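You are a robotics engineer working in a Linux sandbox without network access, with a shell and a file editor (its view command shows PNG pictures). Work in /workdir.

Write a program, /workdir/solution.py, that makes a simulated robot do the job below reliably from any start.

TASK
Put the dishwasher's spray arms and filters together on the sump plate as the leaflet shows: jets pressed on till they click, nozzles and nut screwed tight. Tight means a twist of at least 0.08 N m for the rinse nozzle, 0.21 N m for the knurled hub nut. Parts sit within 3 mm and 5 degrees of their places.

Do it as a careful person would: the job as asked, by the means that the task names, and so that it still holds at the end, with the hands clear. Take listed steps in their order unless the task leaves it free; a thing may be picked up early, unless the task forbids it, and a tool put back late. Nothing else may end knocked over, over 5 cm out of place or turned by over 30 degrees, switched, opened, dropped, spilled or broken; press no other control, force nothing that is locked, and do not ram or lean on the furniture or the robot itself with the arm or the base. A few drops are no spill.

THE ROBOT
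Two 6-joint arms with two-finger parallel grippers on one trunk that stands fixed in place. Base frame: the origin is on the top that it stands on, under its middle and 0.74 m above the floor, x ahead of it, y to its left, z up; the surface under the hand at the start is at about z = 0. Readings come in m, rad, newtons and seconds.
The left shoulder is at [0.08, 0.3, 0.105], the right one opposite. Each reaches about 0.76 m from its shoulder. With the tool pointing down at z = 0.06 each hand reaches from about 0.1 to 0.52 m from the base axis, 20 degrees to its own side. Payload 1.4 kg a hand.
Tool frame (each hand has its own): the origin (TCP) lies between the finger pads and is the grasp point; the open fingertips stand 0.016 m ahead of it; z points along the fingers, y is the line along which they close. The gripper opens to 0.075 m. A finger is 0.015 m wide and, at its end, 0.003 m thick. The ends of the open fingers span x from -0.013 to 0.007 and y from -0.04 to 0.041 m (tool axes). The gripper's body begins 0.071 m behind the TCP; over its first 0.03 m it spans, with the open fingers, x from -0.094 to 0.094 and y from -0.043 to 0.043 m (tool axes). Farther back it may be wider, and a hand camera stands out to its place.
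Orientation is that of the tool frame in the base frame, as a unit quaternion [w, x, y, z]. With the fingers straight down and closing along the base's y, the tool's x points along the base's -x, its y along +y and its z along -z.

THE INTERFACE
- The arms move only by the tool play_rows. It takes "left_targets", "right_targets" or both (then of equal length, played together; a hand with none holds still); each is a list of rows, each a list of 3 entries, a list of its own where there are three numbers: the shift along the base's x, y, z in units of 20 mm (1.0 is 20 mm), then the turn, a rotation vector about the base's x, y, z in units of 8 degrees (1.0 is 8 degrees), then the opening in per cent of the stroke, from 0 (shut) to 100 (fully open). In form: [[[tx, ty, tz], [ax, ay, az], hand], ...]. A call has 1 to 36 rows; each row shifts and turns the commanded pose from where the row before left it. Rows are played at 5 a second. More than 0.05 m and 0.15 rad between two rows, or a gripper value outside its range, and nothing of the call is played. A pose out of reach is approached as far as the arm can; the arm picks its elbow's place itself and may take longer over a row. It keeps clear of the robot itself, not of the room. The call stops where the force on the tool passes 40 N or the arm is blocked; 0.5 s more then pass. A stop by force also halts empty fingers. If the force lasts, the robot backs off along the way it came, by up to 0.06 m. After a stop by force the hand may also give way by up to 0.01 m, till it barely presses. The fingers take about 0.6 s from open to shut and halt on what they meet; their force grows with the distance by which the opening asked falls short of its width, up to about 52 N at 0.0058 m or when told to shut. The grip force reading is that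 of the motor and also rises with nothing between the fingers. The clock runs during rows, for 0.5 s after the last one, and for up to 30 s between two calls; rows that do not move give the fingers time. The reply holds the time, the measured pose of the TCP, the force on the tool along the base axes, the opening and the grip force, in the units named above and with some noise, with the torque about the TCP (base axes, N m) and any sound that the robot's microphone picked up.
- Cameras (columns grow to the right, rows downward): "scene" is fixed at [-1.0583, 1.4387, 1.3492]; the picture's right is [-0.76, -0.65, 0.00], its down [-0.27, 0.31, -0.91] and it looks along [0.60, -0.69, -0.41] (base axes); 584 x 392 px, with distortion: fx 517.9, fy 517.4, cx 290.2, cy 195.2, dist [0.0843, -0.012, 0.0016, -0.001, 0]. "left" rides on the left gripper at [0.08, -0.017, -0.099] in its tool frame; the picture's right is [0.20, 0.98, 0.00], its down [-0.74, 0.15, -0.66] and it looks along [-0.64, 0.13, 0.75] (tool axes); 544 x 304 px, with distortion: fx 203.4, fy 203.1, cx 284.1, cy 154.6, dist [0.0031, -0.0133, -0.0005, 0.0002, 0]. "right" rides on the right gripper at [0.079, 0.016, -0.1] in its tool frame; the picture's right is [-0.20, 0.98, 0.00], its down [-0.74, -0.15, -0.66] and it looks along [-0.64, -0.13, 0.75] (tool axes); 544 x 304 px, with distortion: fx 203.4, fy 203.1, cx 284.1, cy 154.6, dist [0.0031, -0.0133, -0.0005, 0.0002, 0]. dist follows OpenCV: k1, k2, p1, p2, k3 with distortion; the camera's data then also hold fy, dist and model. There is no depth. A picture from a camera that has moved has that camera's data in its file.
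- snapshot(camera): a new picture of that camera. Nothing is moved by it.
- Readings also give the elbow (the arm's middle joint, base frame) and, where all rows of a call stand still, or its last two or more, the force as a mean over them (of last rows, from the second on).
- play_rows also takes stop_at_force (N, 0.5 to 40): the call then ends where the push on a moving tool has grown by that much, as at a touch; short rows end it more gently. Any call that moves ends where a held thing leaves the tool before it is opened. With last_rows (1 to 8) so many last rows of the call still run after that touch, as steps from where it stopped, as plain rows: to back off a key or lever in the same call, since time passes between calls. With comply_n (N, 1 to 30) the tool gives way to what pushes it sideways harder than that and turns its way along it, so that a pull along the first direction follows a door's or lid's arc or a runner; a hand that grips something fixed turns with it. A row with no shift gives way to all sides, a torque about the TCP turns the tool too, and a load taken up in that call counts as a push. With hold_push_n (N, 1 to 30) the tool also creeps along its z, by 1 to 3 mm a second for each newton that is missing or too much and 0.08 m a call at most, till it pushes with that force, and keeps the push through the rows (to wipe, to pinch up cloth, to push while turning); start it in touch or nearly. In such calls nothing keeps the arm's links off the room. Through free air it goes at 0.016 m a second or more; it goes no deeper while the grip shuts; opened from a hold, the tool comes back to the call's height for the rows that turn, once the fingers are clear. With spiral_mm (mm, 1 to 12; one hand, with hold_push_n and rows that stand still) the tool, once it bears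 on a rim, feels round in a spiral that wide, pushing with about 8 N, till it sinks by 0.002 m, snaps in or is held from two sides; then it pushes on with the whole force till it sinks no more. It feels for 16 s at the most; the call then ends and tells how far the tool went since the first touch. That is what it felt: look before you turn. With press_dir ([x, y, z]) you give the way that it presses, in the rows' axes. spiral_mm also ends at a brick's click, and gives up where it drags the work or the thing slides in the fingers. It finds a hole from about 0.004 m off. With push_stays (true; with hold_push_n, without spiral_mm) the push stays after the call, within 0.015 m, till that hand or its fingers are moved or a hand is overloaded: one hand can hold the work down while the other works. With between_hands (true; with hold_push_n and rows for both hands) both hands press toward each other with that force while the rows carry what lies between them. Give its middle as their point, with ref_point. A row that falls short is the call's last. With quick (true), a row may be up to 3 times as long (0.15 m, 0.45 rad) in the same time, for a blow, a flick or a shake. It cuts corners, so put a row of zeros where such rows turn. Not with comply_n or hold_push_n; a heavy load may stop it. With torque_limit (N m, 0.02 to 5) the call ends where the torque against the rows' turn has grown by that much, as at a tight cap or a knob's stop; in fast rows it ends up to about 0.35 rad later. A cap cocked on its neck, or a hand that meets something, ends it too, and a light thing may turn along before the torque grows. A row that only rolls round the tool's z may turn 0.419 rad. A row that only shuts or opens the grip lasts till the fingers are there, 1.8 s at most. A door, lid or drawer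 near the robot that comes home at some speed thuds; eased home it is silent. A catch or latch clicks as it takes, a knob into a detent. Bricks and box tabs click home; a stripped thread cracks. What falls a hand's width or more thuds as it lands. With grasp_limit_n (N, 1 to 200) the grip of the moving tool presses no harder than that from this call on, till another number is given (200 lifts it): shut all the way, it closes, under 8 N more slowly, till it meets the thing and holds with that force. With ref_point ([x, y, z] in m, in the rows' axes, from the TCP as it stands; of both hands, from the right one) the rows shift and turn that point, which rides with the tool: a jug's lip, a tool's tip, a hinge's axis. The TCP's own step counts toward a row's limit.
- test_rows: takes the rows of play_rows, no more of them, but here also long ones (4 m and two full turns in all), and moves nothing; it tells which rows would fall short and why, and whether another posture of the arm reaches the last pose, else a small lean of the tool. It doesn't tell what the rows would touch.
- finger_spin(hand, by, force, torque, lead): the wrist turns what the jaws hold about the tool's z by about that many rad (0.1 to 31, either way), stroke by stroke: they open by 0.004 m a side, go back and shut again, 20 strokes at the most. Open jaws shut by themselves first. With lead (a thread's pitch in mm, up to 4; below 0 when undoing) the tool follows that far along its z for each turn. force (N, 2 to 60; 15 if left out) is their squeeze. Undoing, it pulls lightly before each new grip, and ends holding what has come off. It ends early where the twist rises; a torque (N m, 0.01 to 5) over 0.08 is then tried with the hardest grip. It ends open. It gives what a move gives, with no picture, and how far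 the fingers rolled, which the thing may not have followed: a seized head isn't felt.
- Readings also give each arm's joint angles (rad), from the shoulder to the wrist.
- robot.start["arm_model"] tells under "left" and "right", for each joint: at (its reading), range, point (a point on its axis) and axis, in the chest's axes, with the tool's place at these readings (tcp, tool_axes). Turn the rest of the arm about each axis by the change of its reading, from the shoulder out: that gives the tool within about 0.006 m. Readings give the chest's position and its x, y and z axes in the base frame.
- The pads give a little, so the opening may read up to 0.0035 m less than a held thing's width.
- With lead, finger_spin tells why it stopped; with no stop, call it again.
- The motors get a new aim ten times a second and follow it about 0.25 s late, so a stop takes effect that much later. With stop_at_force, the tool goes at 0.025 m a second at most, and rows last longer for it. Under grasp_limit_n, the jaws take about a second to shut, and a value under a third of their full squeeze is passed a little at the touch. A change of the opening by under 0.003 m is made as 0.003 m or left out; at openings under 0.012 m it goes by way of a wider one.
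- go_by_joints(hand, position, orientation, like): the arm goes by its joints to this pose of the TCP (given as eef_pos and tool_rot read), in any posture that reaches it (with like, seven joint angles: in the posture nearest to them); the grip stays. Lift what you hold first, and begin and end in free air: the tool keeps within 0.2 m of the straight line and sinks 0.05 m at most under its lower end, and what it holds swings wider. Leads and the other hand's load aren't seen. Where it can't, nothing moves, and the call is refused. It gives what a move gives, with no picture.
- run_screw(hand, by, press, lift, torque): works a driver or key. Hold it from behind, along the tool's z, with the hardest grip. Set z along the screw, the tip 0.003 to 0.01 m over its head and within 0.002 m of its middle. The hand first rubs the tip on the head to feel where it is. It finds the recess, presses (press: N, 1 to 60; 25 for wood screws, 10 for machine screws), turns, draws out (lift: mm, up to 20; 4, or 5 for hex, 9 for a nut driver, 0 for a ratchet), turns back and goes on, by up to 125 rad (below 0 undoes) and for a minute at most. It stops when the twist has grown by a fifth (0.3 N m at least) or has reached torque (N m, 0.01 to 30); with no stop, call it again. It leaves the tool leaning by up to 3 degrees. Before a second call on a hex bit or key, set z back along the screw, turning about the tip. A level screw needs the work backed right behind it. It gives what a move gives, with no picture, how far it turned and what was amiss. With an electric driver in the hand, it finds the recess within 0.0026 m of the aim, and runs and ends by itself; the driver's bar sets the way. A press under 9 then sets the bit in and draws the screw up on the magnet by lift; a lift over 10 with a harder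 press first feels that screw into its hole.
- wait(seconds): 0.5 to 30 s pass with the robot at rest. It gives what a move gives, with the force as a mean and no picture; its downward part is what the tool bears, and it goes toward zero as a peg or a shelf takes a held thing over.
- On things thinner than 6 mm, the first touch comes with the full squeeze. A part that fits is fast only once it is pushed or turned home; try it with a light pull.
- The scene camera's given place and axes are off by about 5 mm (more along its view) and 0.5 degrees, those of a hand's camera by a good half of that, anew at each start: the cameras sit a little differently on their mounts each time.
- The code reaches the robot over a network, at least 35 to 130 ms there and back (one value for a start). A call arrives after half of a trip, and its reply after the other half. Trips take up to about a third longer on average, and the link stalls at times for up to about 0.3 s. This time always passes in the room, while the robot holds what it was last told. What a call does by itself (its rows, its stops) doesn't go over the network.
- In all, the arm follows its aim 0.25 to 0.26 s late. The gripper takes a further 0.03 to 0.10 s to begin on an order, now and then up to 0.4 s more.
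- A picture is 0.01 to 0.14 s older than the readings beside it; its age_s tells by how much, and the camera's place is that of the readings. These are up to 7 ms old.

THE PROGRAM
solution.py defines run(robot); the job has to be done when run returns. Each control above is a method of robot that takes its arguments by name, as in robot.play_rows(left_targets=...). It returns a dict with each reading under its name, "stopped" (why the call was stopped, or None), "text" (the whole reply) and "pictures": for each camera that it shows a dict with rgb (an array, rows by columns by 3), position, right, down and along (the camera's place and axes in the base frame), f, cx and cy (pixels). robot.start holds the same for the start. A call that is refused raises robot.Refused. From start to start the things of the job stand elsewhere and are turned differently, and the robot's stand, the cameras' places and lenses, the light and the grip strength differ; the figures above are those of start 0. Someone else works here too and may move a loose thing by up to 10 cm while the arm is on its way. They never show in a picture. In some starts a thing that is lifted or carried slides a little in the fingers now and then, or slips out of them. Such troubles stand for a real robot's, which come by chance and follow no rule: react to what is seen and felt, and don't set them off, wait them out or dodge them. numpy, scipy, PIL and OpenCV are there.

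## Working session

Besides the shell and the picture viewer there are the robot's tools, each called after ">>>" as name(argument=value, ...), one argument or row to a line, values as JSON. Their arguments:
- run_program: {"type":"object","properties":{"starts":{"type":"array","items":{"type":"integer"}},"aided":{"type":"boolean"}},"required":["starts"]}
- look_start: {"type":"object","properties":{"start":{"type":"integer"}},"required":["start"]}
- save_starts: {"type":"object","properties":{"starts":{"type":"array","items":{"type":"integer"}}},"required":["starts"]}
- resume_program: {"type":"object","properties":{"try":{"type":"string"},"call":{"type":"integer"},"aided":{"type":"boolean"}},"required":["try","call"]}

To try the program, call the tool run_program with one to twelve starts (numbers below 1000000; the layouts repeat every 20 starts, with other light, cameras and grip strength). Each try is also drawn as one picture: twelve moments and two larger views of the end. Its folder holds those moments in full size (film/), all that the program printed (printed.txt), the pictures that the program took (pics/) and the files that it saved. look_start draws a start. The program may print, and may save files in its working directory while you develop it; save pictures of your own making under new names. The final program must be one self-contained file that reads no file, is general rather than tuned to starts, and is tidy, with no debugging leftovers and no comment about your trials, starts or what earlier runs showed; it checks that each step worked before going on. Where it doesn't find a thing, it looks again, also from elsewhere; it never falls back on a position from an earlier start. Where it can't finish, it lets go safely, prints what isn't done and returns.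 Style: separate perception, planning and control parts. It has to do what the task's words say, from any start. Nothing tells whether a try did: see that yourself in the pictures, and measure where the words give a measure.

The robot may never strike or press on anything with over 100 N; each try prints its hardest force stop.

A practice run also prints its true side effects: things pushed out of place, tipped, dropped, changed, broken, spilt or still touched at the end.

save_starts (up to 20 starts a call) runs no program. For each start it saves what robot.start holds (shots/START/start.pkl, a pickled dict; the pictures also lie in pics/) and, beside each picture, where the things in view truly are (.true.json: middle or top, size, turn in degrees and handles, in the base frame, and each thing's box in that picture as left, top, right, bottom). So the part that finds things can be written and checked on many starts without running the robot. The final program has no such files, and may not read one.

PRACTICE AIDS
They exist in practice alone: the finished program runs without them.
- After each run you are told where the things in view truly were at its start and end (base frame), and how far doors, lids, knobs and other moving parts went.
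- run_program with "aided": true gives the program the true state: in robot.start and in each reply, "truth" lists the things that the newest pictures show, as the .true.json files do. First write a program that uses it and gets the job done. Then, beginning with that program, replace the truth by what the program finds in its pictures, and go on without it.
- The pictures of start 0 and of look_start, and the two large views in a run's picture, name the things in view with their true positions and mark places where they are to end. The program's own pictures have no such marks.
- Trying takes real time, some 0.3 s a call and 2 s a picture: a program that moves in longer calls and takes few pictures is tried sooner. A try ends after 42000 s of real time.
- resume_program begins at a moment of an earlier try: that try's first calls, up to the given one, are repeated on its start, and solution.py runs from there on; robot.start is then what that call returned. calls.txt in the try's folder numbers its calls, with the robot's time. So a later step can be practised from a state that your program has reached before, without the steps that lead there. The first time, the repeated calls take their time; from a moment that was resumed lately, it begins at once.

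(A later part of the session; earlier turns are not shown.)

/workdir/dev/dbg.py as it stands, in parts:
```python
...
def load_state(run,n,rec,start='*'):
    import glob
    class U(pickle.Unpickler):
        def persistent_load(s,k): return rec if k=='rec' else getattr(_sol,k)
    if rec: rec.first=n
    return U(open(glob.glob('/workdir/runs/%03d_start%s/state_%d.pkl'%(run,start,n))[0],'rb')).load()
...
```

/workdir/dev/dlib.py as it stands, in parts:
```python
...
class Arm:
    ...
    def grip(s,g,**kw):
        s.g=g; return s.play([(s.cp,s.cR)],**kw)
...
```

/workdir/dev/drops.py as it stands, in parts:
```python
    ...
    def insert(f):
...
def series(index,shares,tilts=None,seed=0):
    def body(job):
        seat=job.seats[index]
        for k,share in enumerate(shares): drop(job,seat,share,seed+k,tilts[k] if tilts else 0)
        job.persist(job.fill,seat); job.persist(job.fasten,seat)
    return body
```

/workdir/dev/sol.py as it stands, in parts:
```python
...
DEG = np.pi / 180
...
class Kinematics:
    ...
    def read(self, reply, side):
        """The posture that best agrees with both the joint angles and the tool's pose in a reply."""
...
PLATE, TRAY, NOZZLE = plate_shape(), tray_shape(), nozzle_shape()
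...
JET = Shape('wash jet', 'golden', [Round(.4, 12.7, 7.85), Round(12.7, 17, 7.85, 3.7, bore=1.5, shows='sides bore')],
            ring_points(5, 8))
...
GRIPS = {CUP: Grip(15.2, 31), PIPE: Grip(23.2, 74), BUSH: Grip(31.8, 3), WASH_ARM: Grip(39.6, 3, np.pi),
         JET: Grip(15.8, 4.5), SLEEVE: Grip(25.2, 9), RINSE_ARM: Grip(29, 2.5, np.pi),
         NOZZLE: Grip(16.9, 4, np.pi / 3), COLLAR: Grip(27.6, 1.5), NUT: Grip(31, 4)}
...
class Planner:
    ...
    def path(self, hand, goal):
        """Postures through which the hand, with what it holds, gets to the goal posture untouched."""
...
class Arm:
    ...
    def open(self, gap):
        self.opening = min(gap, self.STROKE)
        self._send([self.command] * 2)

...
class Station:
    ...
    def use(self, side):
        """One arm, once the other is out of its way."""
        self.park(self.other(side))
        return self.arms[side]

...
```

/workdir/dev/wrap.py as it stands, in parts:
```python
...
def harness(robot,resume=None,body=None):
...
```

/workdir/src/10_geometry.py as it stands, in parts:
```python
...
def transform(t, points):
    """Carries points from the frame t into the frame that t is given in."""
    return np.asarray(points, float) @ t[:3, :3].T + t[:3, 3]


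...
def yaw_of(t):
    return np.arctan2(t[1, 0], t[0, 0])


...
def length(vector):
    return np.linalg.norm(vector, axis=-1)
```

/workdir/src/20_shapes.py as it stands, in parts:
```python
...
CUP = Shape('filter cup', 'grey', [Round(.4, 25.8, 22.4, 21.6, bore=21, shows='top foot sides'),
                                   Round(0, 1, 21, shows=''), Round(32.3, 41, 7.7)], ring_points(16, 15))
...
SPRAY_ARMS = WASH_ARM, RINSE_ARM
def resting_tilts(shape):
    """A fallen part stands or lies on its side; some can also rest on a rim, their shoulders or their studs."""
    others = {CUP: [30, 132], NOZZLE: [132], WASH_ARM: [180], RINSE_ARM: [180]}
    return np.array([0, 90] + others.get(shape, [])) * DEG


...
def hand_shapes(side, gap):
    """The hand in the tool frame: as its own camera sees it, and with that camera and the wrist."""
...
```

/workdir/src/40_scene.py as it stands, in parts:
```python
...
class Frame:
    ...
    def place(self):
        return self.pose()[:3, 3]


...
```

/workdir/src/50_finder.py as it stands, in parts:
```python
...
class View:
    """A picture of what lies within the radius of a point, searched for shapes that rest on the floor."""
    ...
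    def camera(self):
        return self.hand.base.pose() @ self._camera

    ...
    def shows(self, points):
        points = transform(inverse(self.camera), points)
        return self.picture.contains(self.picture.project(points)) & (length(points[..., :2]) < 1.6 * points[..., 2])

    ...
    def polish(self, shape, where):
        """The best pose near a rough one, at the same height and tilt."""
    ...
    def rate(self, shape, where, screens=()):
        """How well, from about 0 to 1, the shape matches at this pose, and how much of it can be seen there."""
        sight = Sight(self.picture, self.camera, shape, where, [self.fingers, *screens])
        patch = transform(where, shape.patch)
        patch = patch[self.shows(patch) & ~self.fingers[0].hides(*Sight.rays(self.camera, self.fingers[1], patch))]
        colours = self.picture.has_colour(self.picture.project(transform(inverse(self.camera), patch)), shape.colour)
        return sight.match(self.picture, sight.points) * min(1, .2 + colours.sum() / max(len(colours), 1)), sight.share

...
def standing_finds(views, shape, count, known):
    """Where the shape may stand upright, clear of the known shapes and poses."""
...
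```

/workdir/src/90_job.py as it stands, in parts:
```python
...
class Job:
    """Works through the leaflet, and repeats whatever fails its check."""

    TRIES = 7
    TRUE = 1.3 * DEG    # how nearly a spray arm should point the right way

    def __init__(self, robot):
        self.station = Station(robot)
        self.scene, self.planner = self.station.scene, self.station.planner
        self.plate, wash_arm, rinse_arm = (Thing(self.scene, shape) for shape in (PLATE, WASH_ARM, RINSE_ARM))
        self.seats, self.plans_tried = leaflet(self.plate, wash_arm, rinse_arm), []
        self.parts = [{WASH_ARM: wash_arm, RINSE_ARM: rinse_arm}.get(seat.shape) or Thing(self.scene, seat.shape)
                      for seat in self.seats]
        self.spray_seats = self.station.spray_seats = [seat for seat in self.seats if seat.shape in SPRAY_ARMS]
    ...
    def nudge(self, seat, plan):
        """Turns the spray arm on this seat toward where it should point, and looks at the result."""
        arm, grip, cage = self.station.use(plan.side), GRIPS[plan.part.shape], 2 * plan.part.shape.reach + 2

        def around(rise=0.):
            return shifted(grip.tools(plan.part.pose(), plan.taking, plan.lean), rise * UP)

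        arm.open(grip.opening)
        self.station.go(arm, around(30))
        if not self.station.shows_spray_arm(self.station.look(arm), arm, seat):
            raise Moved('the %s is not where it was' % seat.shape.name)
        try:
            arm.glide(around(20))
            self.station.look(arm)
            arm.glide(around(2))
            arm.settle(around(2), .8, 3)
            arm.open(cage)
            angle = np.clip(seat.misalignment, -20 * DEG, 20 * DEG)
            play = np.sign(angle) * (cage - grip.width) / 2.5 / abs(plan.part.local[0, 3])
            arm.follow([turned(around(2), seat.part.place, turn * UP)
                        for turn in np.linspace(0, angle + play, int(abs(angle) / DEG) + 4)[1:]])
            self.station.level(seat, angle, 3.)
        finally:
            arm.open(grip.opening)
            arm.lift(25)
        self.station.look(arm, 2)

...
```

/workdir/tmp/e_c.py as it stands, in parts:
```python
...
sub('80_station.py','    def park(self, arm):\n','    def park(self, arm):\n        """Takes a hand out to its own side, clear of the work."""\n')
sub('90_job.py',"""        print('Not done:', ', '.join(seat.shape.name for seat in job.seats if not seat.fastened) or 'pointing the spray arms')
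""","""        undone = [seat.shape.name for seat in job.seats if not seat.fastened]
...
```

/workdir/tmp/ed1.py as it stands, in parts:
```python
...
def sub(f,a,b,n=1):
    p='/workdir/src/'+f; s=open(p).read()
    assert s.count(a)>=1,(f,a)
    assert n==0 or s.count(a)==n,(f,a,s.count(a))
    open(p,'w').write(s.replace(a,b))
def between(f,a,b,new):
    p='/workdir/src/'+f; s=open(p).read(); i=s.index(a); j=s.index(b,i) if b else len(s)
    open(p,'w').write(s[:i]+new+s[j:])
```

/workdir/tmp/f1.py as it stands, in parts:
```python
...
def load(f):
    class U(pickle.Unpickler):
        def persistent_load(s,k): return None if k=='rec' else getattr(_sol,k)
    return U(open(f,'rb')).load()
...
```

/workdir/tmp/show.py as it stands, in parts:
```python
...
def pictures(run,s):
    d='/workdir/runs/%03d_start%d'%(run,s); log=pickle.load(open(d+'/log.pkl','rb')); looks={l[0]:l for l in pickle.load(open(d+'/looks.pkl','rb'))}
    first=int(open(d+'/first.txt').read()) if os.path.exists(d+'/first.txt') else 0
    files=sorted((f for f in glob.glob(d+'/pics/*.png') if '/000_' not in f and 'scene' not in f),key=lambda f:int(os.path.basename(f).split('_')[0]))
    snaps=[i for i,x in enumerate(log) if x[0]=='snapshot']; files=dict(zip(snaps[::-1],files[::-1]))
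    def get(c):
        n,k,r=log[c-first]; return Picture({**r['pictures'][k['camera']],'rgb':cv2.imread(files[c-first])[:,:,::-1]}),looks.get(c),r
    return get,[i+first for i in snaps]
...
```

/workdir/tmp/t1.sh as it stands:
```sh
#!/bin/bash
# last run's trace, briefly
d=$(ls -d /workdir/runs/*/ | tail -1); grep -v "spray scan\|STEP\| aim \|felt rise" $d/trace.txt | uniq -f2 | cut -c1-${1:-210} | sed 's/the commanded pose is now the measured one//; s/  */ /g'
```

```bash
cd /workdir/tmp && cat > i1.py <<'EOF'
import glob,re,pickle,numpy as np,sys
for d in sorted(glob.glob('/workdir/runs/0*')):
    if int(d.split('/')[-1][:3])<int(sys.argv[1]): continue
    try: L=open(d+'/trace.txt').read(); looks=pickle.load(open(d+'/looks.pkl','rb'))
    except: continue
    for m in re.finditer(r'\[(\d+) \d+s\] inspected',L):
        c=int(m[1]); ls=[l for l in looks if l[0]<=c][-4:]; out=[]
        for i,t in enumerate(ls[0][5]):
            if t[0] in ('tray','sump plate'): continue
            f=[l[5][i][2] for l in ls if l[5][i][3]>.6]
            out.append((max(f) if f else 9,len(f),t[0].split()[-1]))
        print(d[-11:],c,[(round(a,2).item(),n,s) for a,n,s in sorted(o for o in out if o[1]>0)[:3]],'unchecked:',[s for a,n,s in out if n<2])
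EOF
python3 i1.py 22
```

```text
/022_start6 1443 [(0.3, 3, 'nozzle'), (0.35, 4, 'nozzle'), (0.43, 3, 'cup')] unchecked: ['bush', 'arm', 'sleeve', 'arm', 'collar']
/022_start7 1552 [(0.37, 3, 'nozzle'), (0.38, 4, 'nozzle'), (0.42, 4, 'nozzle')] unchecked: ['bush', 'arm', 'sleeve', 'collar', 'arm']
/022_start8 1069 [(0.31, 4, 'nozzle'), (0.36, 3, 'nozzle'), (0.37, 3, 'cup')] unchecked: ['bush', 'sleeve', 'arm', 'collar', 'arm']
024_start11 1204 [(0.35, 3, 'nozzle'), (0.37, 4, 'nozzle'), (0.41, 4, 'cup')] unchecked: ['bush', 'arm', 'sleeve', 'arm', 'collar']
024_start12 1083 [(0.36, 4, 'nozzle'), (0.41, 3, 'nozzle'), (0.43, 3, 'nozzle')] unchecked: ['bush', 'arm', 'sleeve', 'arm', 'collar']
024_start13 1182 [(0.15, 1, 'nozzle'), (0.32, 3, 'nozzle'), (0.38, 4, 'nozzle')] unchecked: ['bush', 'arm', 'jet', 'sleeve', 'arm', 'collar', 'nozzle']
024_start15 1406 [(0.38, 2, 'nozzle'), (0.38, 3, 'nozzle'), (0.44, 3, 'nozzle')] unchecked: ['bush', 'arm', 'sleeve', 'arm', 'collar']
024_start16 1115 [(0.33, 3, 'nozzle'), (0.35, 4, 'nozzle'), (0.4, 3, 'nozzle')] unchecked: ['bush', 'arm', 'sleeve', 'collar', 'arm']
024_start19 1117 [(0.35, 2, 'nozzle'), (0.35, 3, 'cup'), (0.36, 3, 'nozzle')] unchecked: ['bush', 'arm', 'sleeve', 'arm', 'collar']
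/024_start9 1500 [(0.32, 3, 'nozzle'), (0.33, 4, 'nozzle'), (0.41, 4, 'nozzle')] unchecked: ['bush', 'arm', 'sleeve', 'arm', 'collar']
025_start10 1205 [(0.33, 4, 'nozzle'), (0.34, 4, 'cup'), (0.39, 4, 'nozzle')] unchecked: ['bush', 'arm', 'sleeve', 'arm', 'collar']
025_start14 1287 [(0.26, 4, 'nozzle'), (0.34, 2, 'nozzle'), (0.38, 3, 'nozzle')] unchecked: ['bush', 'arm', 'sleeve', 'arm', 'collar']
025_start17 1195 [(0.34, 4, 'nozzle'), (0.34, 3, 'nozzle'), (0.39, 4, 'nozzle')] unchecked: ['bush', 'arm', 'sleeve', 'arm', 'collar']
025_start18 1317 [(0.34, 4, 'nozzle'), (0.34, 2, 'nozzle'), (0.34, 2, 'nozzle')] unchecked: ['arm', 'sleeve', 'arm', 'collar', 'bush']
/025_start3 1312 [(0.33, 4, 'nozzle'), (0.36, 2, 'nozzle'), (0.39, 4, 'cup')] unchecked: ['bush', 'arm', 'sleeve', 'arm', 'collar']
/025_start8 1247 [(0.35, 3, 'cup'), (0.39, 4, 'nozzle'), (0.41, 4, 'cup')] unchecked: ['bush', 'arm', 'sleeve', 'arm', 'collar']
036_start24 1231 [(0.3, 3, 'nozzle'), (0.33, 4, 'nozzle'), (0.41, 4, 'nozzle')] unchecked: ['bush', 'arm', 'sleeve', 'arm', 'collar']
036_start25 1240 [(0.37, 3, 'nozzle'), (0.4, 4, 'cup'), (0.4, 4, 'nozzle')] unchecked: ['bush', 'arm', 'sleeve', 'arm', 'collar']
036_start26 1321 [(0.35, 4, 'nozzle'), (0.36, 3, 'nozzle'), (0.37, 4, 'nozzle')] unchecked: ['bush', 'arm', 'sleeve', 'collar', 'arm']
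036_start27 1265 [(0.33, 4, 'nozzle'), (0.4, 3, 'nozzle'), (0.43, 3, 'nozzle')] unchecked: ['bush', 'arm', 'sleeve', 'arm', 'collar']
036_start27 1314 [(0.31, 4, 'nozzle'), (0.36, 3, 'nozzle'), (0.41, 3, 'nozzle')] unchecked: ['bush', 'arm', 'sleeve', 'arm', 'collar']
```

```bash
cd /workdir/tmp && cat > e_d.py <<'EOF'
from ed1 import *
sub('90_job.py',"    TRUE = 1.3 * DEG    # how nearly a spray arm should point the right way\n","    TRUE = 1 * DEG  # how nearly a spray arm should point the right way\n    PLAY = 2.8      # how far loose fingers move before the part between them follows\n")
sub('90_job.py',"play = np.sign(angle) * (cage - grip.width) / 2.5 / abs(plan.part.local[0, 3])","play = np.sign(angle) * self.PLAY / abs(plan.part.local[0, 3])")
sub('90_job.py',"""        arm, grip, cage = self.station.use(plan.side), GRIPS[plan.part.shape], 2 * plan.part.shape.reach + 2
""","""        arm, grip = self.station.use(plan.side), GRIPS[plan.part.shape]
""")
sub('90_job.py',"arm.open(cage)","arm.open(2 * plan.part.shape.reach + 2)")
EOF
python3 e_d.py; cd ..; python3 build.py; cd tmp; cat > s1.py <<'EOF'
from show import *
import types
run,s,upto=map(int,sys.argv[1:4]); xy=eval(sys.argv[4])
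d='/workdir/runs/%03d_start%d'%(run,s); n=min(int(f.split('_')[-1][:-4]) for f in glob.glob(d+'/state_*.pkl'))
job=load_state(run,n,None,s); sc=job.scene; get,snaps=pictures(run,s)
class F:
    def __init__(s,p): s.p=p
    def pose(s): return s.p
views=[]
for c in [c for c in snaps if c<=upto][-8:]:
    pic,look,r=get(c); _,side,cam,tool,gap,things=look
    h=types.SimpleNamespace(scene=sc,base=F(np.eye(4)),camera=F(cam),tool=F(tool),fingers=types.SimpleNamespace(shape=hand_shapes(side,gap)[0]))
    tr=[p[:3,3] for nm,p,*_ in things if nm=='tray']; cen=min(tr,key=lambda p:length(p[:2]-cam[:2,3]))
    views.append(View(pic,h,cen*[1,1,0],200)); views[-1].c=c
known=[(x.shape,x.pose()) for x in sc.things if x.shape is PLATE]
fs=sorted(standing_finds(views,NOZZLE,4,known),key=lambda f:-f.rating)
print([(f.pose[:2,3].round().tolist(),round(float(f.rating),2)) for f in fs[:10]])
for S in (JET,):
    fs=sorted(standing_finds(views,S,6,known),key=lambda f:-f.rating); print([(f.pose[:2,3].round().tolist(),round(float(f.rating),2)) for f in fs[:12]])
w=min((t for t in sc.things if t.shape is NOZZLE),key=lambda t:length(t.place[:2]-xy)).pose()
for v in views:
    if v.shows(transform(w,NOZZLE.patch)).any():
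        t=v.polish(NOZZLE,w); print(v.c,np.round(v.rate(NOZZLE,t,known),2),t[:3,3].round(1),round(yaw_of(t)/DEG),round(length(v.camera[:3,3]-t[:3,3])))
EOF
head -12 ../runs/036_start26/trace.txt | cut -c1-420; python3 s1.py 36 26 43 "(302,-291)"; python3 s1.py 35 21 43 "(300,-342)"
```

```text
[6 19s] base left sump plate [337.76  21.67   0.  ] 0.47
[11 30s] base left tray [349.56 345.3    0.01] 0.61
[17 50s] base right sump plate [337.23  26.25  -0.01] 0.49
[24 66s] base right tray [ 348.29 -279.39    0.01] 0.58
[43 104s] identify 8 views: cup(448,397) cup(444,-283) pip(444,-350) bus(386,419) arm(349,280) jet(241,366) jet(287,366) jet(287,421) jet(333,366) jet(333,421) jet(242,420) sle(387,359) arm(350,-217) noz(247,-349) noz(248,-291) noz(303,-350) rinse nozzle MISSING  col(361,-290) nut(361,-352)
[50 146s] identify 3 views: rinse nozzle MISSING 
[58 161s] identify 3 views: noz(302,-291)
[58 161s] STEP 0 filter cup fill cpu 75
[59 165s]  plan left cost 4.0 lean 5 take 12 fit -1 swing 0 from [451. 398.   4.]
[71 180s]  took ['0.43/1.00', '0.43/0.97', 'grip'] gap 14.8 fit 0.47 in hand [ 5.71  0.06 45.06]
[81 194s]  aim [0. 0.] at [-1.38  0.02 14.85  0.07  0.11] fit 0.56/0.78 on 0.46/0.76 (true [301.  96.] z[22. 65.] yaw -103.0 tilt 0) (true [335.  23.] z[  0. 139.] yaw -91.0 tilt 0)
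[82 196s]   felt rise 4.9 (true [302.  96.] z[13. 55.] yaw -103.0 tilt 0)
[([303.0, -349.0], 0.37), ([303.0, -349.0], 0.35), ([302.0, -349.0], 0.32), ([248.0, -349.0], 0.3), ([288.0, 365.0], 0.27), ([333.0, 421.0], 0.25), ([333.0, 421.0], 0.25), ([241.0, 365.0], 0.25), ([302.0, -291.0], 0.25), ([288.0, 422.0], 0.24)]
[([242.0, 366.0], 0.51), ([288.0, 367.0], 0.49), ([287.0, 422.0], 0.48), ([333.0, 367.0], 0.47), ([333.0, 367.0], 0.47), ([333.0, 421.0], 0.45), ([243.0, 419.0], 0.43), ([301.0, -349.0], 0.42), ([248.0, -349.0], 0.4), ([302.0, -291.0], 0.37), ([249.0, -292.0], 0.35), ([249.0, -350.0], 0.3)]
27 [0.37 1.  ] [ 302.2 -290.4    4. ] 3 246
29 [0.15 1.  ] [ 301.7 -291.7    4. ] 3 250
31 [0.24 1.  ] [ 303.4 -290.9    4. ] 5 264
33 [0.37 1.  ] [ 302.  -289.9    4. ] 0 247
43 [0. 0.] [ 303.8 -293.8    4. ] 15 793
[([247.0, -401.0], 0.32), ([302.0, -402.0], 0.31), ([334.0, 316.0], 0.29), ([247.0, -341.0], 0.28), ([286.0, 316.0], 0.27), ([335.0, 371.0], 0.27), ([246.0, -403.0], 0.27), ([243.0, 317.0], 0.26), ([288.0, 373.0], 0.25), ([335.0, 318.0], 0.24)]
[([242.0, 317.0], 0.53), ([288.0, 315.0], 0.52), ([242.0, 370.0], 0.52), ([333.0, 315.0], 0.51), ([287.0, 369.0], 0.51), ([287.0, 369.0], 0.5), ([334.0, 374.0], 0.48), ([333.0, 369.0], 0.47), ([247.0, -401.0], 0.44), ([301.0, -403.0], 0.42), ([247.0, -341.0], 0.39), ([244.0, -342.0], 0.34)]
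27 [0.39 1.  ] [ 302.5 -341.2    4. ] 60 256
29 [0.12 1.  ] [ 303.6 -342.4    4. ] 52 257
31 [0.37 1.  ] [ 300.5 -342.4    4. ] 57 272
33 [0.09 1.  ] [ 301.2 -341.4    4. ] 63 271
39 [0.1 1. ] [ 301.2 -342.     4. ] 55 782
```

```bash
cd /workdir && for s in 24 25 26 27; do grep -h "STEP \(0\|1\|2\|4\|12\) .* fill" runs/036_start$s/trace.txt | cut -c1-40 | tr '\n' ';'; echo; done; cat > solution.py <<'EOF'
import sys; sys.path.insert(0,'/workdir/dev')
from drops import *
def run(robot): harness(robot,resume=(36,CALL,24),body=series(4,[.3,.55,.75,.9,.45],[0,0,0,0,0]))
EOF
c=$(grep -h "STEP 4 .* fill" runs/036_start24/trace.txt | head -1 | sed 's/\[\([0-9]*\).*/\1/'); sed -i "s/CALL/$c/" solution.py; cat solution.py
```

```text
[41 99s] STEP 0 filter cup fill cpu 69;[69 166s] STEP 1 filter cup fill cpu 74;[97 205s] STEP 2 overflow pipe fill cpu ;[154 286s] STEP 4 wash arm fill cpu 86;[514 774s] STEP 12 rinse arm fill cpu 13;
[45 102s] STEP 0 filter cup fill cpu 74;[70 163s] STEP 1 filter cup fill cpu 78;[86 192s] STEP 1 filter cup fill cpu 127;[111 253s] STEP 2 overflow pipe fill cpu;[174 340s] STEP 4 wash arm fill cpu 141;[542 806s] STEP 12 rinse arm fill cpu 19;
[58 161s] STEP 0 filter cup fill cpu 75;[87 201s] STEP 1 filter cup fill cpu 79;[110 235s] STEP 2 overflow pipe fill cpu;[182 337s] STEP 4 wash arm fill cpu 93;[558 859s] STEP 12 rinse arm fill cpu 14;[586 906s] STEP 12 rinse arm fill cpu 18;
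[41 95s] STEP 0 filter cup fill cpu 68;[65 153s] STEP 1 filter cup fill cpu 72;[93 193s] STEP 2 overflow pipe fill cpu ;[144 263s] STEP 4 wash arm fill cpu 85;[518 745s] STEP 12 rinse arm fill cpu 13;
import sys; sys.path.insert(0,'/workdir/dev')
from drops import *
def run(robot): harness(robot,resume=(36,154,24),body=series(4,[.3,.55,.75,.9,.45],[0,0,0,0,0]))
```

>>> resume_program(
  try="036_start24",
  call=154,
  aided=true,
)

```text
start 24: the program crashed; ended at 576 s after 165 calls; force stops 0; side effects: none; picture: runs/037_start24/film.png
truly, at the start (base frame, m): sump plate middle [0.326, -0.013, 0.07], turned -91.0 degrees; filter cup middle [0.45, 0.345, 0.025], turned -90.0 degrees; filter cup middle [0.445, -0.335, 0.025], turned -90.0 degrees; overflow pipe middle [0.445, -0.402, 0.051], turned -90.0 degrees; bearing bush middle [0.388, 0.368, 0.01], turned -90.0 degrees; wash arm middle [0.35, 0.228, 0.017], turned 0.0 degrees; spacer sleeve middle [0.388, 0.308, 0.016], turned -90.0 degrees; rinse arm middle [0.35, -0.265, 0.015], turned 0.0 degrees; top collar middle [0.36, -0.342, 0.008], turned -90.0 degrees; knurled hub nut middle [0.36, -0.404, 0.012], turned -90.0 degrees; wash jet middle [0.242, 0.37, 0.013], turned -90.0 degrees; wash jet middle [0.288, 0.37, 0.013], turned -90.0 degrees; wash jet middle [0.288, 0.315, 0.013], turned -90.0 degrees; wash jet middle [0.334, 0.37, 0.013], turned -90.0 degrees; wash jet middle [0.303, 0.274, 0.013], turned 51.0 degrees; rinse nozzle middle [0.3, -0.342, 0.013], turned -90.0 degrees
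truly, at the end (base frame, m): sump plate middle [0.326, -0.013, 0.07], turned -91.0 degrees; filter cup middle [0.292, 0.06, 0.029], turned -103.0 degrees; filter cup middle [0.288, -0.085, 0.029], turned -90.0 degrees; overflow pipe middle [0.38, -0.147, 0.055], turned -53.0 degrees; bearing bush middle [0.326, -0.013, 0.058], turned -143.0 degrees; wash arm middle [0.444, 0.028, 0.017], turned -75.0 degrees; spacer sleeve middle [0.388, 0.308, 0.016], turned -90.0 degrees; rinse arm middle [0.35, -0.265, 0.015], turned 0.0 degrees; top collar middle [0.36, -0.342, 0.008], turned -90.0 degrees; knurled hub nut middle [0.36, -0.404, 0.012], turned -90.0 degrees; wash jet middle [0.242, 0.37, 0.013], turned -90.0 degrees; rinse nozzle middle [0.245, -0.342, 0.013], turned -90.0 degrees; rinse nozzle middle [0.245, -0.402, 0.013], turned -90.0 degrees; rinse nozzle middle [0.3, -0.342, 0.013], turned -90.0 degrees; rinse nozzle middle [0.3, -0.402, 0.013], turned -90.0 degrees; wash parts tray middle [0.35, 0.29, 0.006], turned -90.0 degrees
Trying again, because the wash arm is not where it was.
Trying again, because the fingers did not get hold of the wash arm.
Trying again, because the fingers did not get hold of the wash arm.
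Trying again, because the fingers did not get hold of the wash arm.
Trying again, because the fingers did not get hold of the wash arm.
Trying again, because the fingers did not get hold of the wash arm.
Traceback (most recent call last):
  File "solution.py", line 3, in run
    def run(robot): harness(robot,resume=(36,154,24),body=series(4,[.3,.55,.75,.9,.45],[0,0,0,0,0]))
                    ~~~~~~~^^^^^^^^^^^^^^^^^^^^^^^^^^^^^^^^^^^^^^^^^^^^^^^^^^^^^^^^^^^^^^^^^^^^^^^^^
  File "/workdir/dev/wrap.py", line 93, in harness
    if body: return body(job)
                    ~~~~^^^^^
  File "/workdir/dev/drops.py", line 25, in body
    for k,share in enumerate(shares): drop(job,seat,share,seed+k,tilts[k] if tilts else 0)
                                      ~~~~^^^^^^^^^^^^^^^^^^^^^^^^^^^^^^^^^^^^^^^^^^^^^^^^
  File "/workdir/dev/drops.py", line 18, in drop
    try: job.persist(job.fill,seat)
         ~~~~~~~~~~~^^^^^^^^^^^^^^^
  File "/workdir/dev/sol.py", line 2225, in persist
    return step(seat)
  File "/workdir/dev/wrap.py", line 25, in f
    try: r=f0(self,*a,**k)
           ~~^^^^^^^^^^^^^
  File "/workdir/dev/sol.py", line 2271, in fill
    self.stand_up(parts[len(self.plans_tried) % len(parts)], seat)
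    ~~~~~~~~~~~~~^^^^^^^^^^^^^^^^^^^^^^^^^^^^^^^^^^^^^^^^^^^^^^^^^
  File "/workdir/dev/sol.py", line 2254, in stand_up
    fitting.take()
    ~~~~~~~~~~~~^^
  File "/workdir/dev/wrap.py", line 25, in f
    try: r=f0(self,*a,**k)
           ~~^^^^^^^^^^^^^
  File "/workdir/dev/sol.py", line 1882, in take
    self._check_part()
    ~~~~~~~~~~~~~~~~^^
  File "/workdir/dev/wrap.py", line 25, in f
    try: r=f0(self,*a,**k)
           ~~^^^^^^^^^^^^^
  File "/workdir/dev/sol.py", line 1849, in _check_part
    raise Trouble('the %s is not where it was' % thing.shape.name)
sol.Trouble: the wash arm is not where it was
```

```bash
cd /workdir && tmp/t1.sh 230
```

```text
[154 286s] plan left cost 6.6 lean 25 take -0 fit -91 swing 0 from [349. 232. 4.]
[165 299s] took ['0.46/0.77', '0.44/0.81', 'grip'] gap 37.6 fit 0.48 in hand [ 4.79 -0.06 19.06]
[167 303s] DROP wash arm at [366. 154. 82.]
[181 325s] studs 0.18
[181 325s] identify 4 views: arm(368,165) middle [369. 166. 24.] tilt 2 rating 0.39F (true [368. 163.] z[10. 41.] yaw -27.0 tilt 2)
[181 325s] plan left cost 6.6 lean 25 take -28 fit -92 swing 0 from [369. 166. 11.]
[189 352s] took ['0.48/0.77', '0.47/0.80', 'grip'] gap 37.6 fit 0.47 in hand [ 5.51 -0.04 18.42]
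[191 357s] DROP wash arm at [363. 53. 132.]
[192 358s] robot: ['heard: thud']
[205 378s] studs 0.17
[205 378s] identify 4 views: arm(363,54) middle [364. 54. 25.] tilt 0 rating 0.42F (true [363. 52.] z[13. 39.] yaw -66.0 tilt 0)
[205 378s] plan left cost 7.5 lean 25 take -66 fit -92 swing 0 from [364. 54. 12.]
[218 408s] took ['0.46/0.81', '0.47/0.79', 'grip'] gap 37.6 fit 0.45 in hand [ 6.94 0.02 19.08]
[220 412s] DROP wash arm at [341. 12. 180.]
[221 414s] robot: ['heard: thud']
[234 434s] identify 4 views: arm(438,35) middle [450. 38. 20.] tilt 68 rating 0.24F (true [449. 31.] z[-11. 47.] yaw -75.0 tilt 129)
[234 434s] plan left cost 8.6 lean 20 take -75 fit 0 swing 0 from [438. 36. 15.]
[239 456s] TROUBLE in _check_part : the wash arm is not where it was
[251 475s] studs 0.01
[251 475s] identify 4 views: arm(449,41) middle [449. 42. 15.] tilt 177 rating 0.21F (true [449. 31.] z[-11. 47.] yaw -75.0 tilt 129)
[251 475s] plan left cost 4.8 lean 10 take -75 fit 0 swing 0 from [449. 41. 28.]
[258 500s] TROUBLE in take : the fingers did not get hold of the wash arm
[261 504s] plan left cost 4.7 lean 10 take -75 fit 0 swing 0 from [449. 40. 29.]
[264 507s] reconsidered wash arm 0.06->0.33 [ 0.51 1.54 -0.2 0.29 0.01 -1.23]
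[272 517s] TROUBLE in take : the fingers did not get hold of the wash arm
[275 520s] plan left cost 5.6 lean 30 take -74 fit 0 swing 0 from [448. 40. 29.]
[278 524s] reconsidered wash arm 0.17->0.25 [ 5.83 1.32 -0.02 0.01 -0.01 0.36]
[284 532s] TROUBLE in take : the fingers did not get hold of the wash arm
[287 536s] plan left cost 5.7 lean 0 take -74 fit 0 swing 0 from [448. 34. 29.]
[298 549s] TROUBLE in take : the fingers did not get hold of the wash arm
[301 553s] plan left cost 5.0 lean 20 take -74 fit 0 swing 0 from [448. 34. 29.]
[304 556s] reconsidered wash arm 0.15->0.30 [-6.8 2.37 -0. 0.02 0. 0.87]
[310 564s] TROUBLE in take : the fingers did not get hold of the wash arm
[313 568s] plan left cost 6.4 lean 40 take -75 fit 0 swing 0 from [444. 40. 29.]
[316 571s] TROUBLE in _check_part : the wash arm is not where it was
[319 575s] CRASH Traceback (most recent call last):
 File "/workdir/dev/wrap.py", line 93, in harness
 if body: return body(job)
 ~~~~^^^^^
 File "/workdir/dev/drops.py", line 25, in body
 for k,share in enumerate(shares): drop(job,seat,share,seed+k,tilts[k] if tilts else 0)
 ~~~~^^^^^^^^^^^^^^^^^^^^^^^^^^^^^^^^^^^^^^^^^^^^^^^^
 File "/workdir/dev/drops.py", line 18, in drop
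 try: job.persist(job.fill,seat)
 File "/workdir/dev/sol.py", line 2225, in persist
 return step(seat)
 File "/workdir/dev/wrap.py", line 25, in f
 try: r=f0(self,*a,**k)
 File "/workdir/dev/sol.py", line 2271, in fill
 self.stand_up(parts[len(self.plans_tried) % len(parts)], seat)
 ~~~~~~~~~~~~~^^^^^^^^^^^^^^^^^^^^^^^^^^^^^^^^^^^^^^^^^^^^^^^^^
 File "/workdir/dev/sol.py", line 2254, in stand_up
 fitting.take()
 File "/workdir/dev/wrap.py", line 25, in f
 try: r=f0(self,*a,**k)
 File "/workdir/dev/sol.py", line 1882, in take
 self._check_part()
 File "/workdir/dev/wrap.py", line 25, in f
 try: r=f0(self,*a,**k)
 File "/workdir/dev/sol.py", line 1849, in _check_part
 raise Trouble('the %s is not where it was' % thing.shape.name)
sol.Trouble: the wash arm is not where it was

[319 575s] END cpu 88
```

```bash
cd /workdir/tmp && python3 - <<'EOF'
import pickle
log=pickle.load(open('/workdir/runs/037_start24/log.pkl','rb')); last=None
for i,(n,k,r) in enumerate(log):
    c=i+154
    if c<220: continue
    t=[t for t in r.get('truth',[]) if t['name']=='wash arm']
    s=(t[0]['centre'],t[0]['tilt'],t[0]['yaw']) if t else None
    rows=k.get('left_targets') or k.get('right_targets')
    if rows and rows[-1][2]==0: print(c,'shut gap %.1f / %.1f'%(r['left_finger_gap']*1e3,r['right_finger_gap']*1e3),s)
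    elif s and s!=last: print(c,n,s)
    last=s or last
EOF
python3 show.py 37 24 1.28 all 226 228 231 234 238 255
```

```text
220 shut gap 37.6 / 32.7 ([0.341, 0.012, 0.191], 4, -83.0)
221 play_rows ([0.449, 0.031, 0.018], 129, -75.0)
258 shut gap 29.3 / 32.7 ([0.448, 0.031, 0.018], 128, -74.0)
259 shut gap 29.3 / 32.7 ([0.448, 0.031, 0.018], 128, -74.0)
260 play_rows ([0.446, 0.03, 0.017], 134, -74.0)
272 shut gap 29.6 / 32.7 ([0.447, 0.03, 0.017], 133, -74.0)
273 shut gap 29.6 / 32.7 ([0.447, 0.03, 0.017], 133, -74.0)
274 play_rows ([0.446, 0.03, 0.017], 134, -74.0)
284 shut gap 29.6 / 32.7 ([0.446, 0.029, 0.018], 132, -74.0)
285 shut gap 29.6 / 32.7 ([0.446, 0.029, 0.018], 132, -74.0)
286 play_rows ([0.446, 0.029, 0.017], 133, -74.0)
298 shut gap 28.1 / 32.7 ([0.446, 0.029, 0.018], 130, -74.0)
299 shut gap 28.1 / 32.7 ([0.446, 0.029, 0.018], 130, -74.0)
300 play_rows ([0.445, 0.029, 0.017], 133, -75.0)
310 shut gap 28.9 / 32.7 ([0.445, 0.028, 0.018], 130, -74.0)
311 shut gap 28.9 / 32.7 ([0.445, 0.028, 0.018], 130, -74.0)
312 play_rows ([0.444, 0.028, 0.017], 133, -75.0)
```

View /workdir/tmp/g.png

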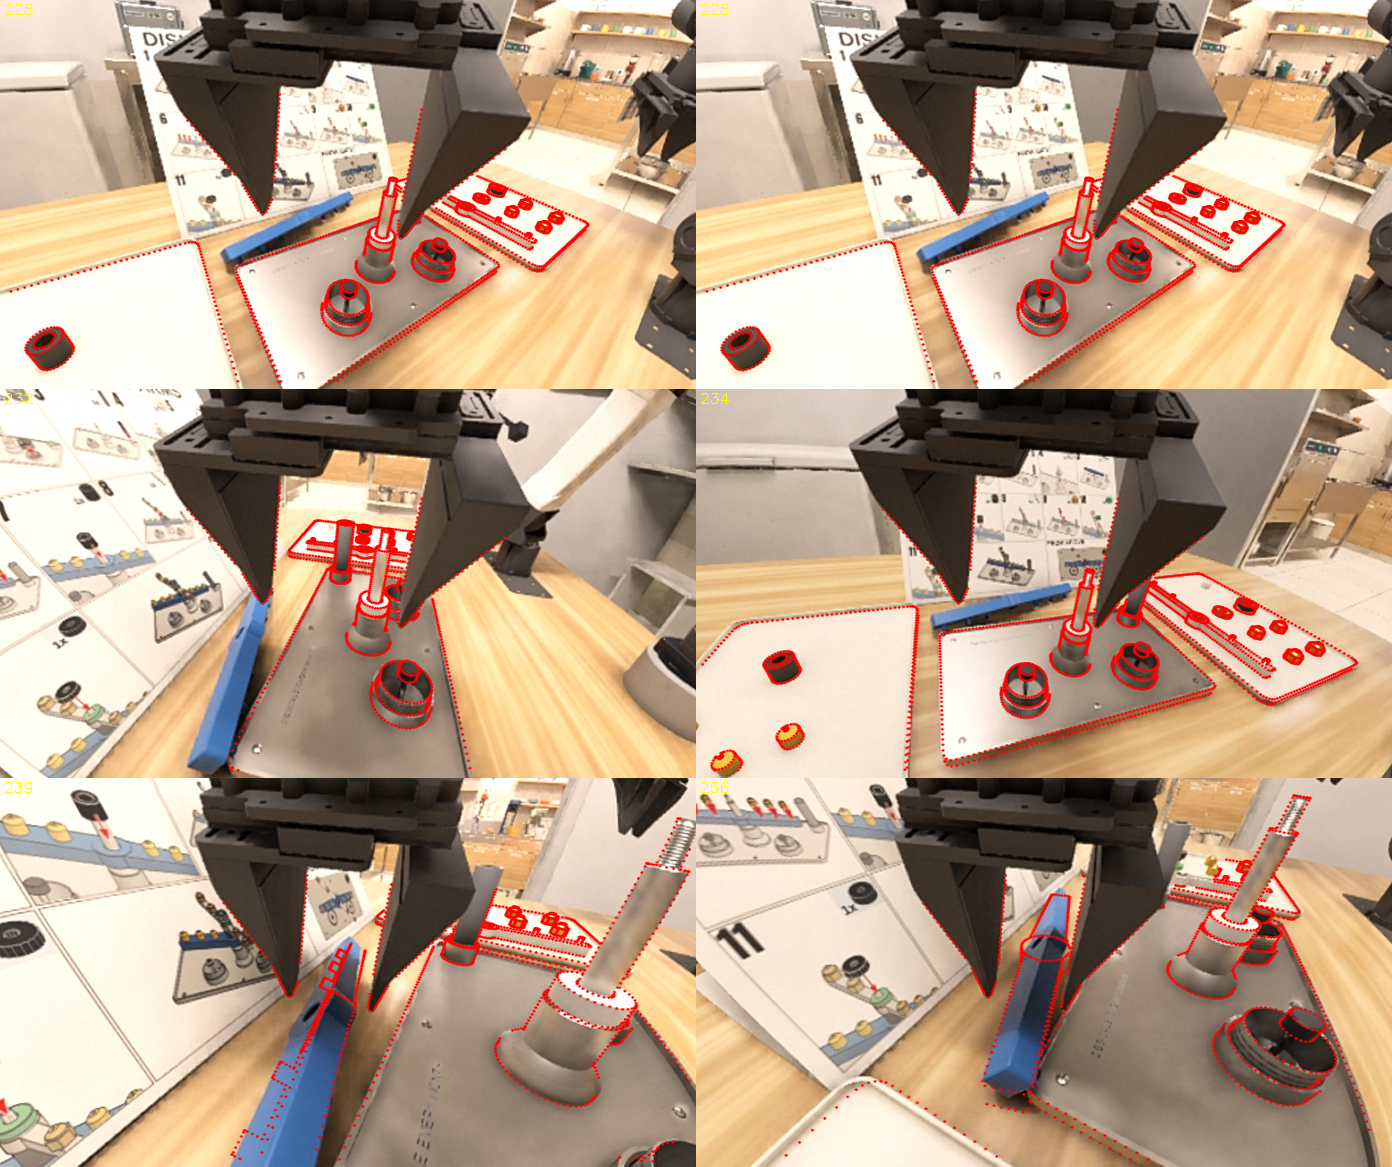

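```bash
cd /workdir/tmp && cat f1.py f2.py; cat > e_e.py <<'EOF'
from ed1 import *
between('20_shapes.py',"def resting_tilts","# Room that","""def resting_tilts(shape):
    \"\"\"A fallen part stands or lies on its side, or rests on a rim or its shoulders; a spray arm can lie any way.\"\"\"
    others = [45, 135, 180] if shape in SPRAY_ARMS else {CUP: [30, 132], NOZZLE: [132]}.get(shape, [])
    return np.array([0, 90] + others) * DEG


""")
EOF
python3 e_e.py; cd ..; python3 build.py; cd tmp; time python3 f3.py 037_start24 234; python3 f3.py 037_start24 251
```

```text
import sys; sys.path.insert(0,'/workdir/dev')
from dbg import *
import sol as _sol, glob
def load(f):
    class U(pickle.Unpickler):
        def persistent_load(s,k): return None if k=='rec' else getattr(_sol,k)
    return U(open(f,'rb')).load()
def truth(T,name):
    for tr in T[::-1]:
        for t in tr:
            if t['name']==name: return t
if __name__=='__main__':
  for f in sorted(glob.glob('/workdir/runs/%s/views_*.pkl'%sys.argv[1])):
    sc,views,things,T=load(f); S=things[0].shape; t=truth(T,S.name)
    print(f.split('/')[-1],t['centre'],t['yaw'],t['tilt'])
    known=[(x.shape,x.pose()) for x in sc.things if x.shape is not TRAY]
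    studs=Shape('s',S.colour,[s for s in S.solids[1:] if isinstance(s,Round)],S.patch)
    body=Shape('b',S.colour,[s for s in S.solids if s not in studs.solids],S.patch)
    for tilt in (0,90,180):
        t0=time.process_time(); _sol.resting_tilts=lambda s:[tilt*DEG]
        fs=sorted(fallen_finds(views,S,1,known),key=lambda f:-f.rating)[:2]
        for x in fs:
            out=[]
            for roll in (0,90,180,270):
                w=x.pose@turned(np.eye(4),body.height/2*UP,[roll*DEG,0,0])
                m=[v.rate(studs,w,known+[(body,w)]) for v in views]; b=[v.rate(body,w,known) for v in views]
                out.append('%d: b%.2f s%.2f/%.1f'%(tilt_of(w)/DEG,sum(a*c for a,c in b)/sum(c for a,c in b),sum(a*c for a,c in m)/(sum(c for a,c in m)+1e-9),sum(c for a,c in m)))
            print('  ',tilt,'%.2f'%x.rating,transform(x.pose,S.height/2*UP).round(),'yaw %.0f'%(yaw_of(x.pose)/DEG),' | '.join(out),'%.0fs'%(time.process_time()-t0))
from f1 import *
sc,views,things,T=load(glob.glob('/workdir/runs/%s/views_%s.pkl'%tuple(sys.argv[1:3]))[0]); S=things[0].shape
print([(t['centre'],t['yaw'],t['tilt']) for t in T[-1] if t['name']==S.name])
known=[(x.shape,x.pose()) for x in sc.things if x.shape is not TRAY]
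mid=lambda w:transform(w,S.height/2*UP).round()
for v in views:
  print('centre',v.centre,v.radius)
  for tilt in resting_tilts(S):
    ps=sorted(v.find(S,8,tilt),key=lambda w:-np.prod(v.rate(S,w,known)))
    for w in ps[:3]:
        x=triangulate(S,w,v,views,known); f=Find(S,x,views,known,True)
        print(' %.0f'%(tilt/DEG),mid(w),np.round(v.rate(S,w,known),2),'->',mid(x),'tilt %.0f low %.0f'%(tilt_of(x)/DEG,transform(x,S.points)[:,2].min()),[o[0].name for o in known if overlaps(S,x,*o,4)],'%.2f'%f.rating,np.round([u.rate(S,x,known) for u in views],2).tolist())
[([450.0, 35.0, 18.0], 130, np.float64(0.3)), ([450.0, 35.0, 19.0], 131, np.float64(0.3)), ([451.0, 34.0, 18.0], 129, np.float64(0.3)), ([450.0, 35.0, 19.0], 131, np.float64(0.29)), ([450.0, 36.0, 20.0], 131, np.float64(0.29)), ([450.0, 36.0, 20.0], 130, np.float64(0.28))]
match 0.44 {'blue': np.float64(1.0), 'grey': np.float64(0.0)} [ 0.14 -0.99  0.  ]
match 0.40 {'blue': np.float64(0.62), 'grey': np.float64(0.25)} [ 0.84 -4.31  0.  ]
match 0.55 {'blue': np.float64(0.81), 'grey': np.float64(0.19)} [-0.15 -0.31  0.  ]
match 0.33 {'blue': np.float64(1.0), 'grey': np.float64(0.0)} [-0.48  1.1   0.  ]
[([449.0, 34.0, 19.0], 129, np.float64(0.37)), ([449.0, 35.0, 18.0], 129, np.float64(0.37)), ([449.0, 34.0, 18.0], 129, np.float64(0.37)), ([449.0, 34.0, 19.0], 129, np.float64(0.37)), ([449.0, 34.0, 18.0], 129, np.float64(0.37)), ([449.0, 34.0, 18.0], 128, np.float64(0.36))]
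match 0.52 {'blue': np.float64(0.88), 'grey': np.float64(0.12)} [-0.35  3.39  0.  ]
match 0.55 {'blue': np.float64(1.0), 'grey': np.float64(0.0)} [-0.03  0.17  0.  ]
match 0.40 {'blue': np.float64(0.81), 'grey': np.float64(0.12)} [ 0.57 -2.26  0.  ]
match 0.48 {'blue': np.float64(1.0), 'grey': np.float64(0.0)} [0.8  0.94 0.  ]
real	0m29.092s
user	0m28.769s
sys	0m0.191s
```

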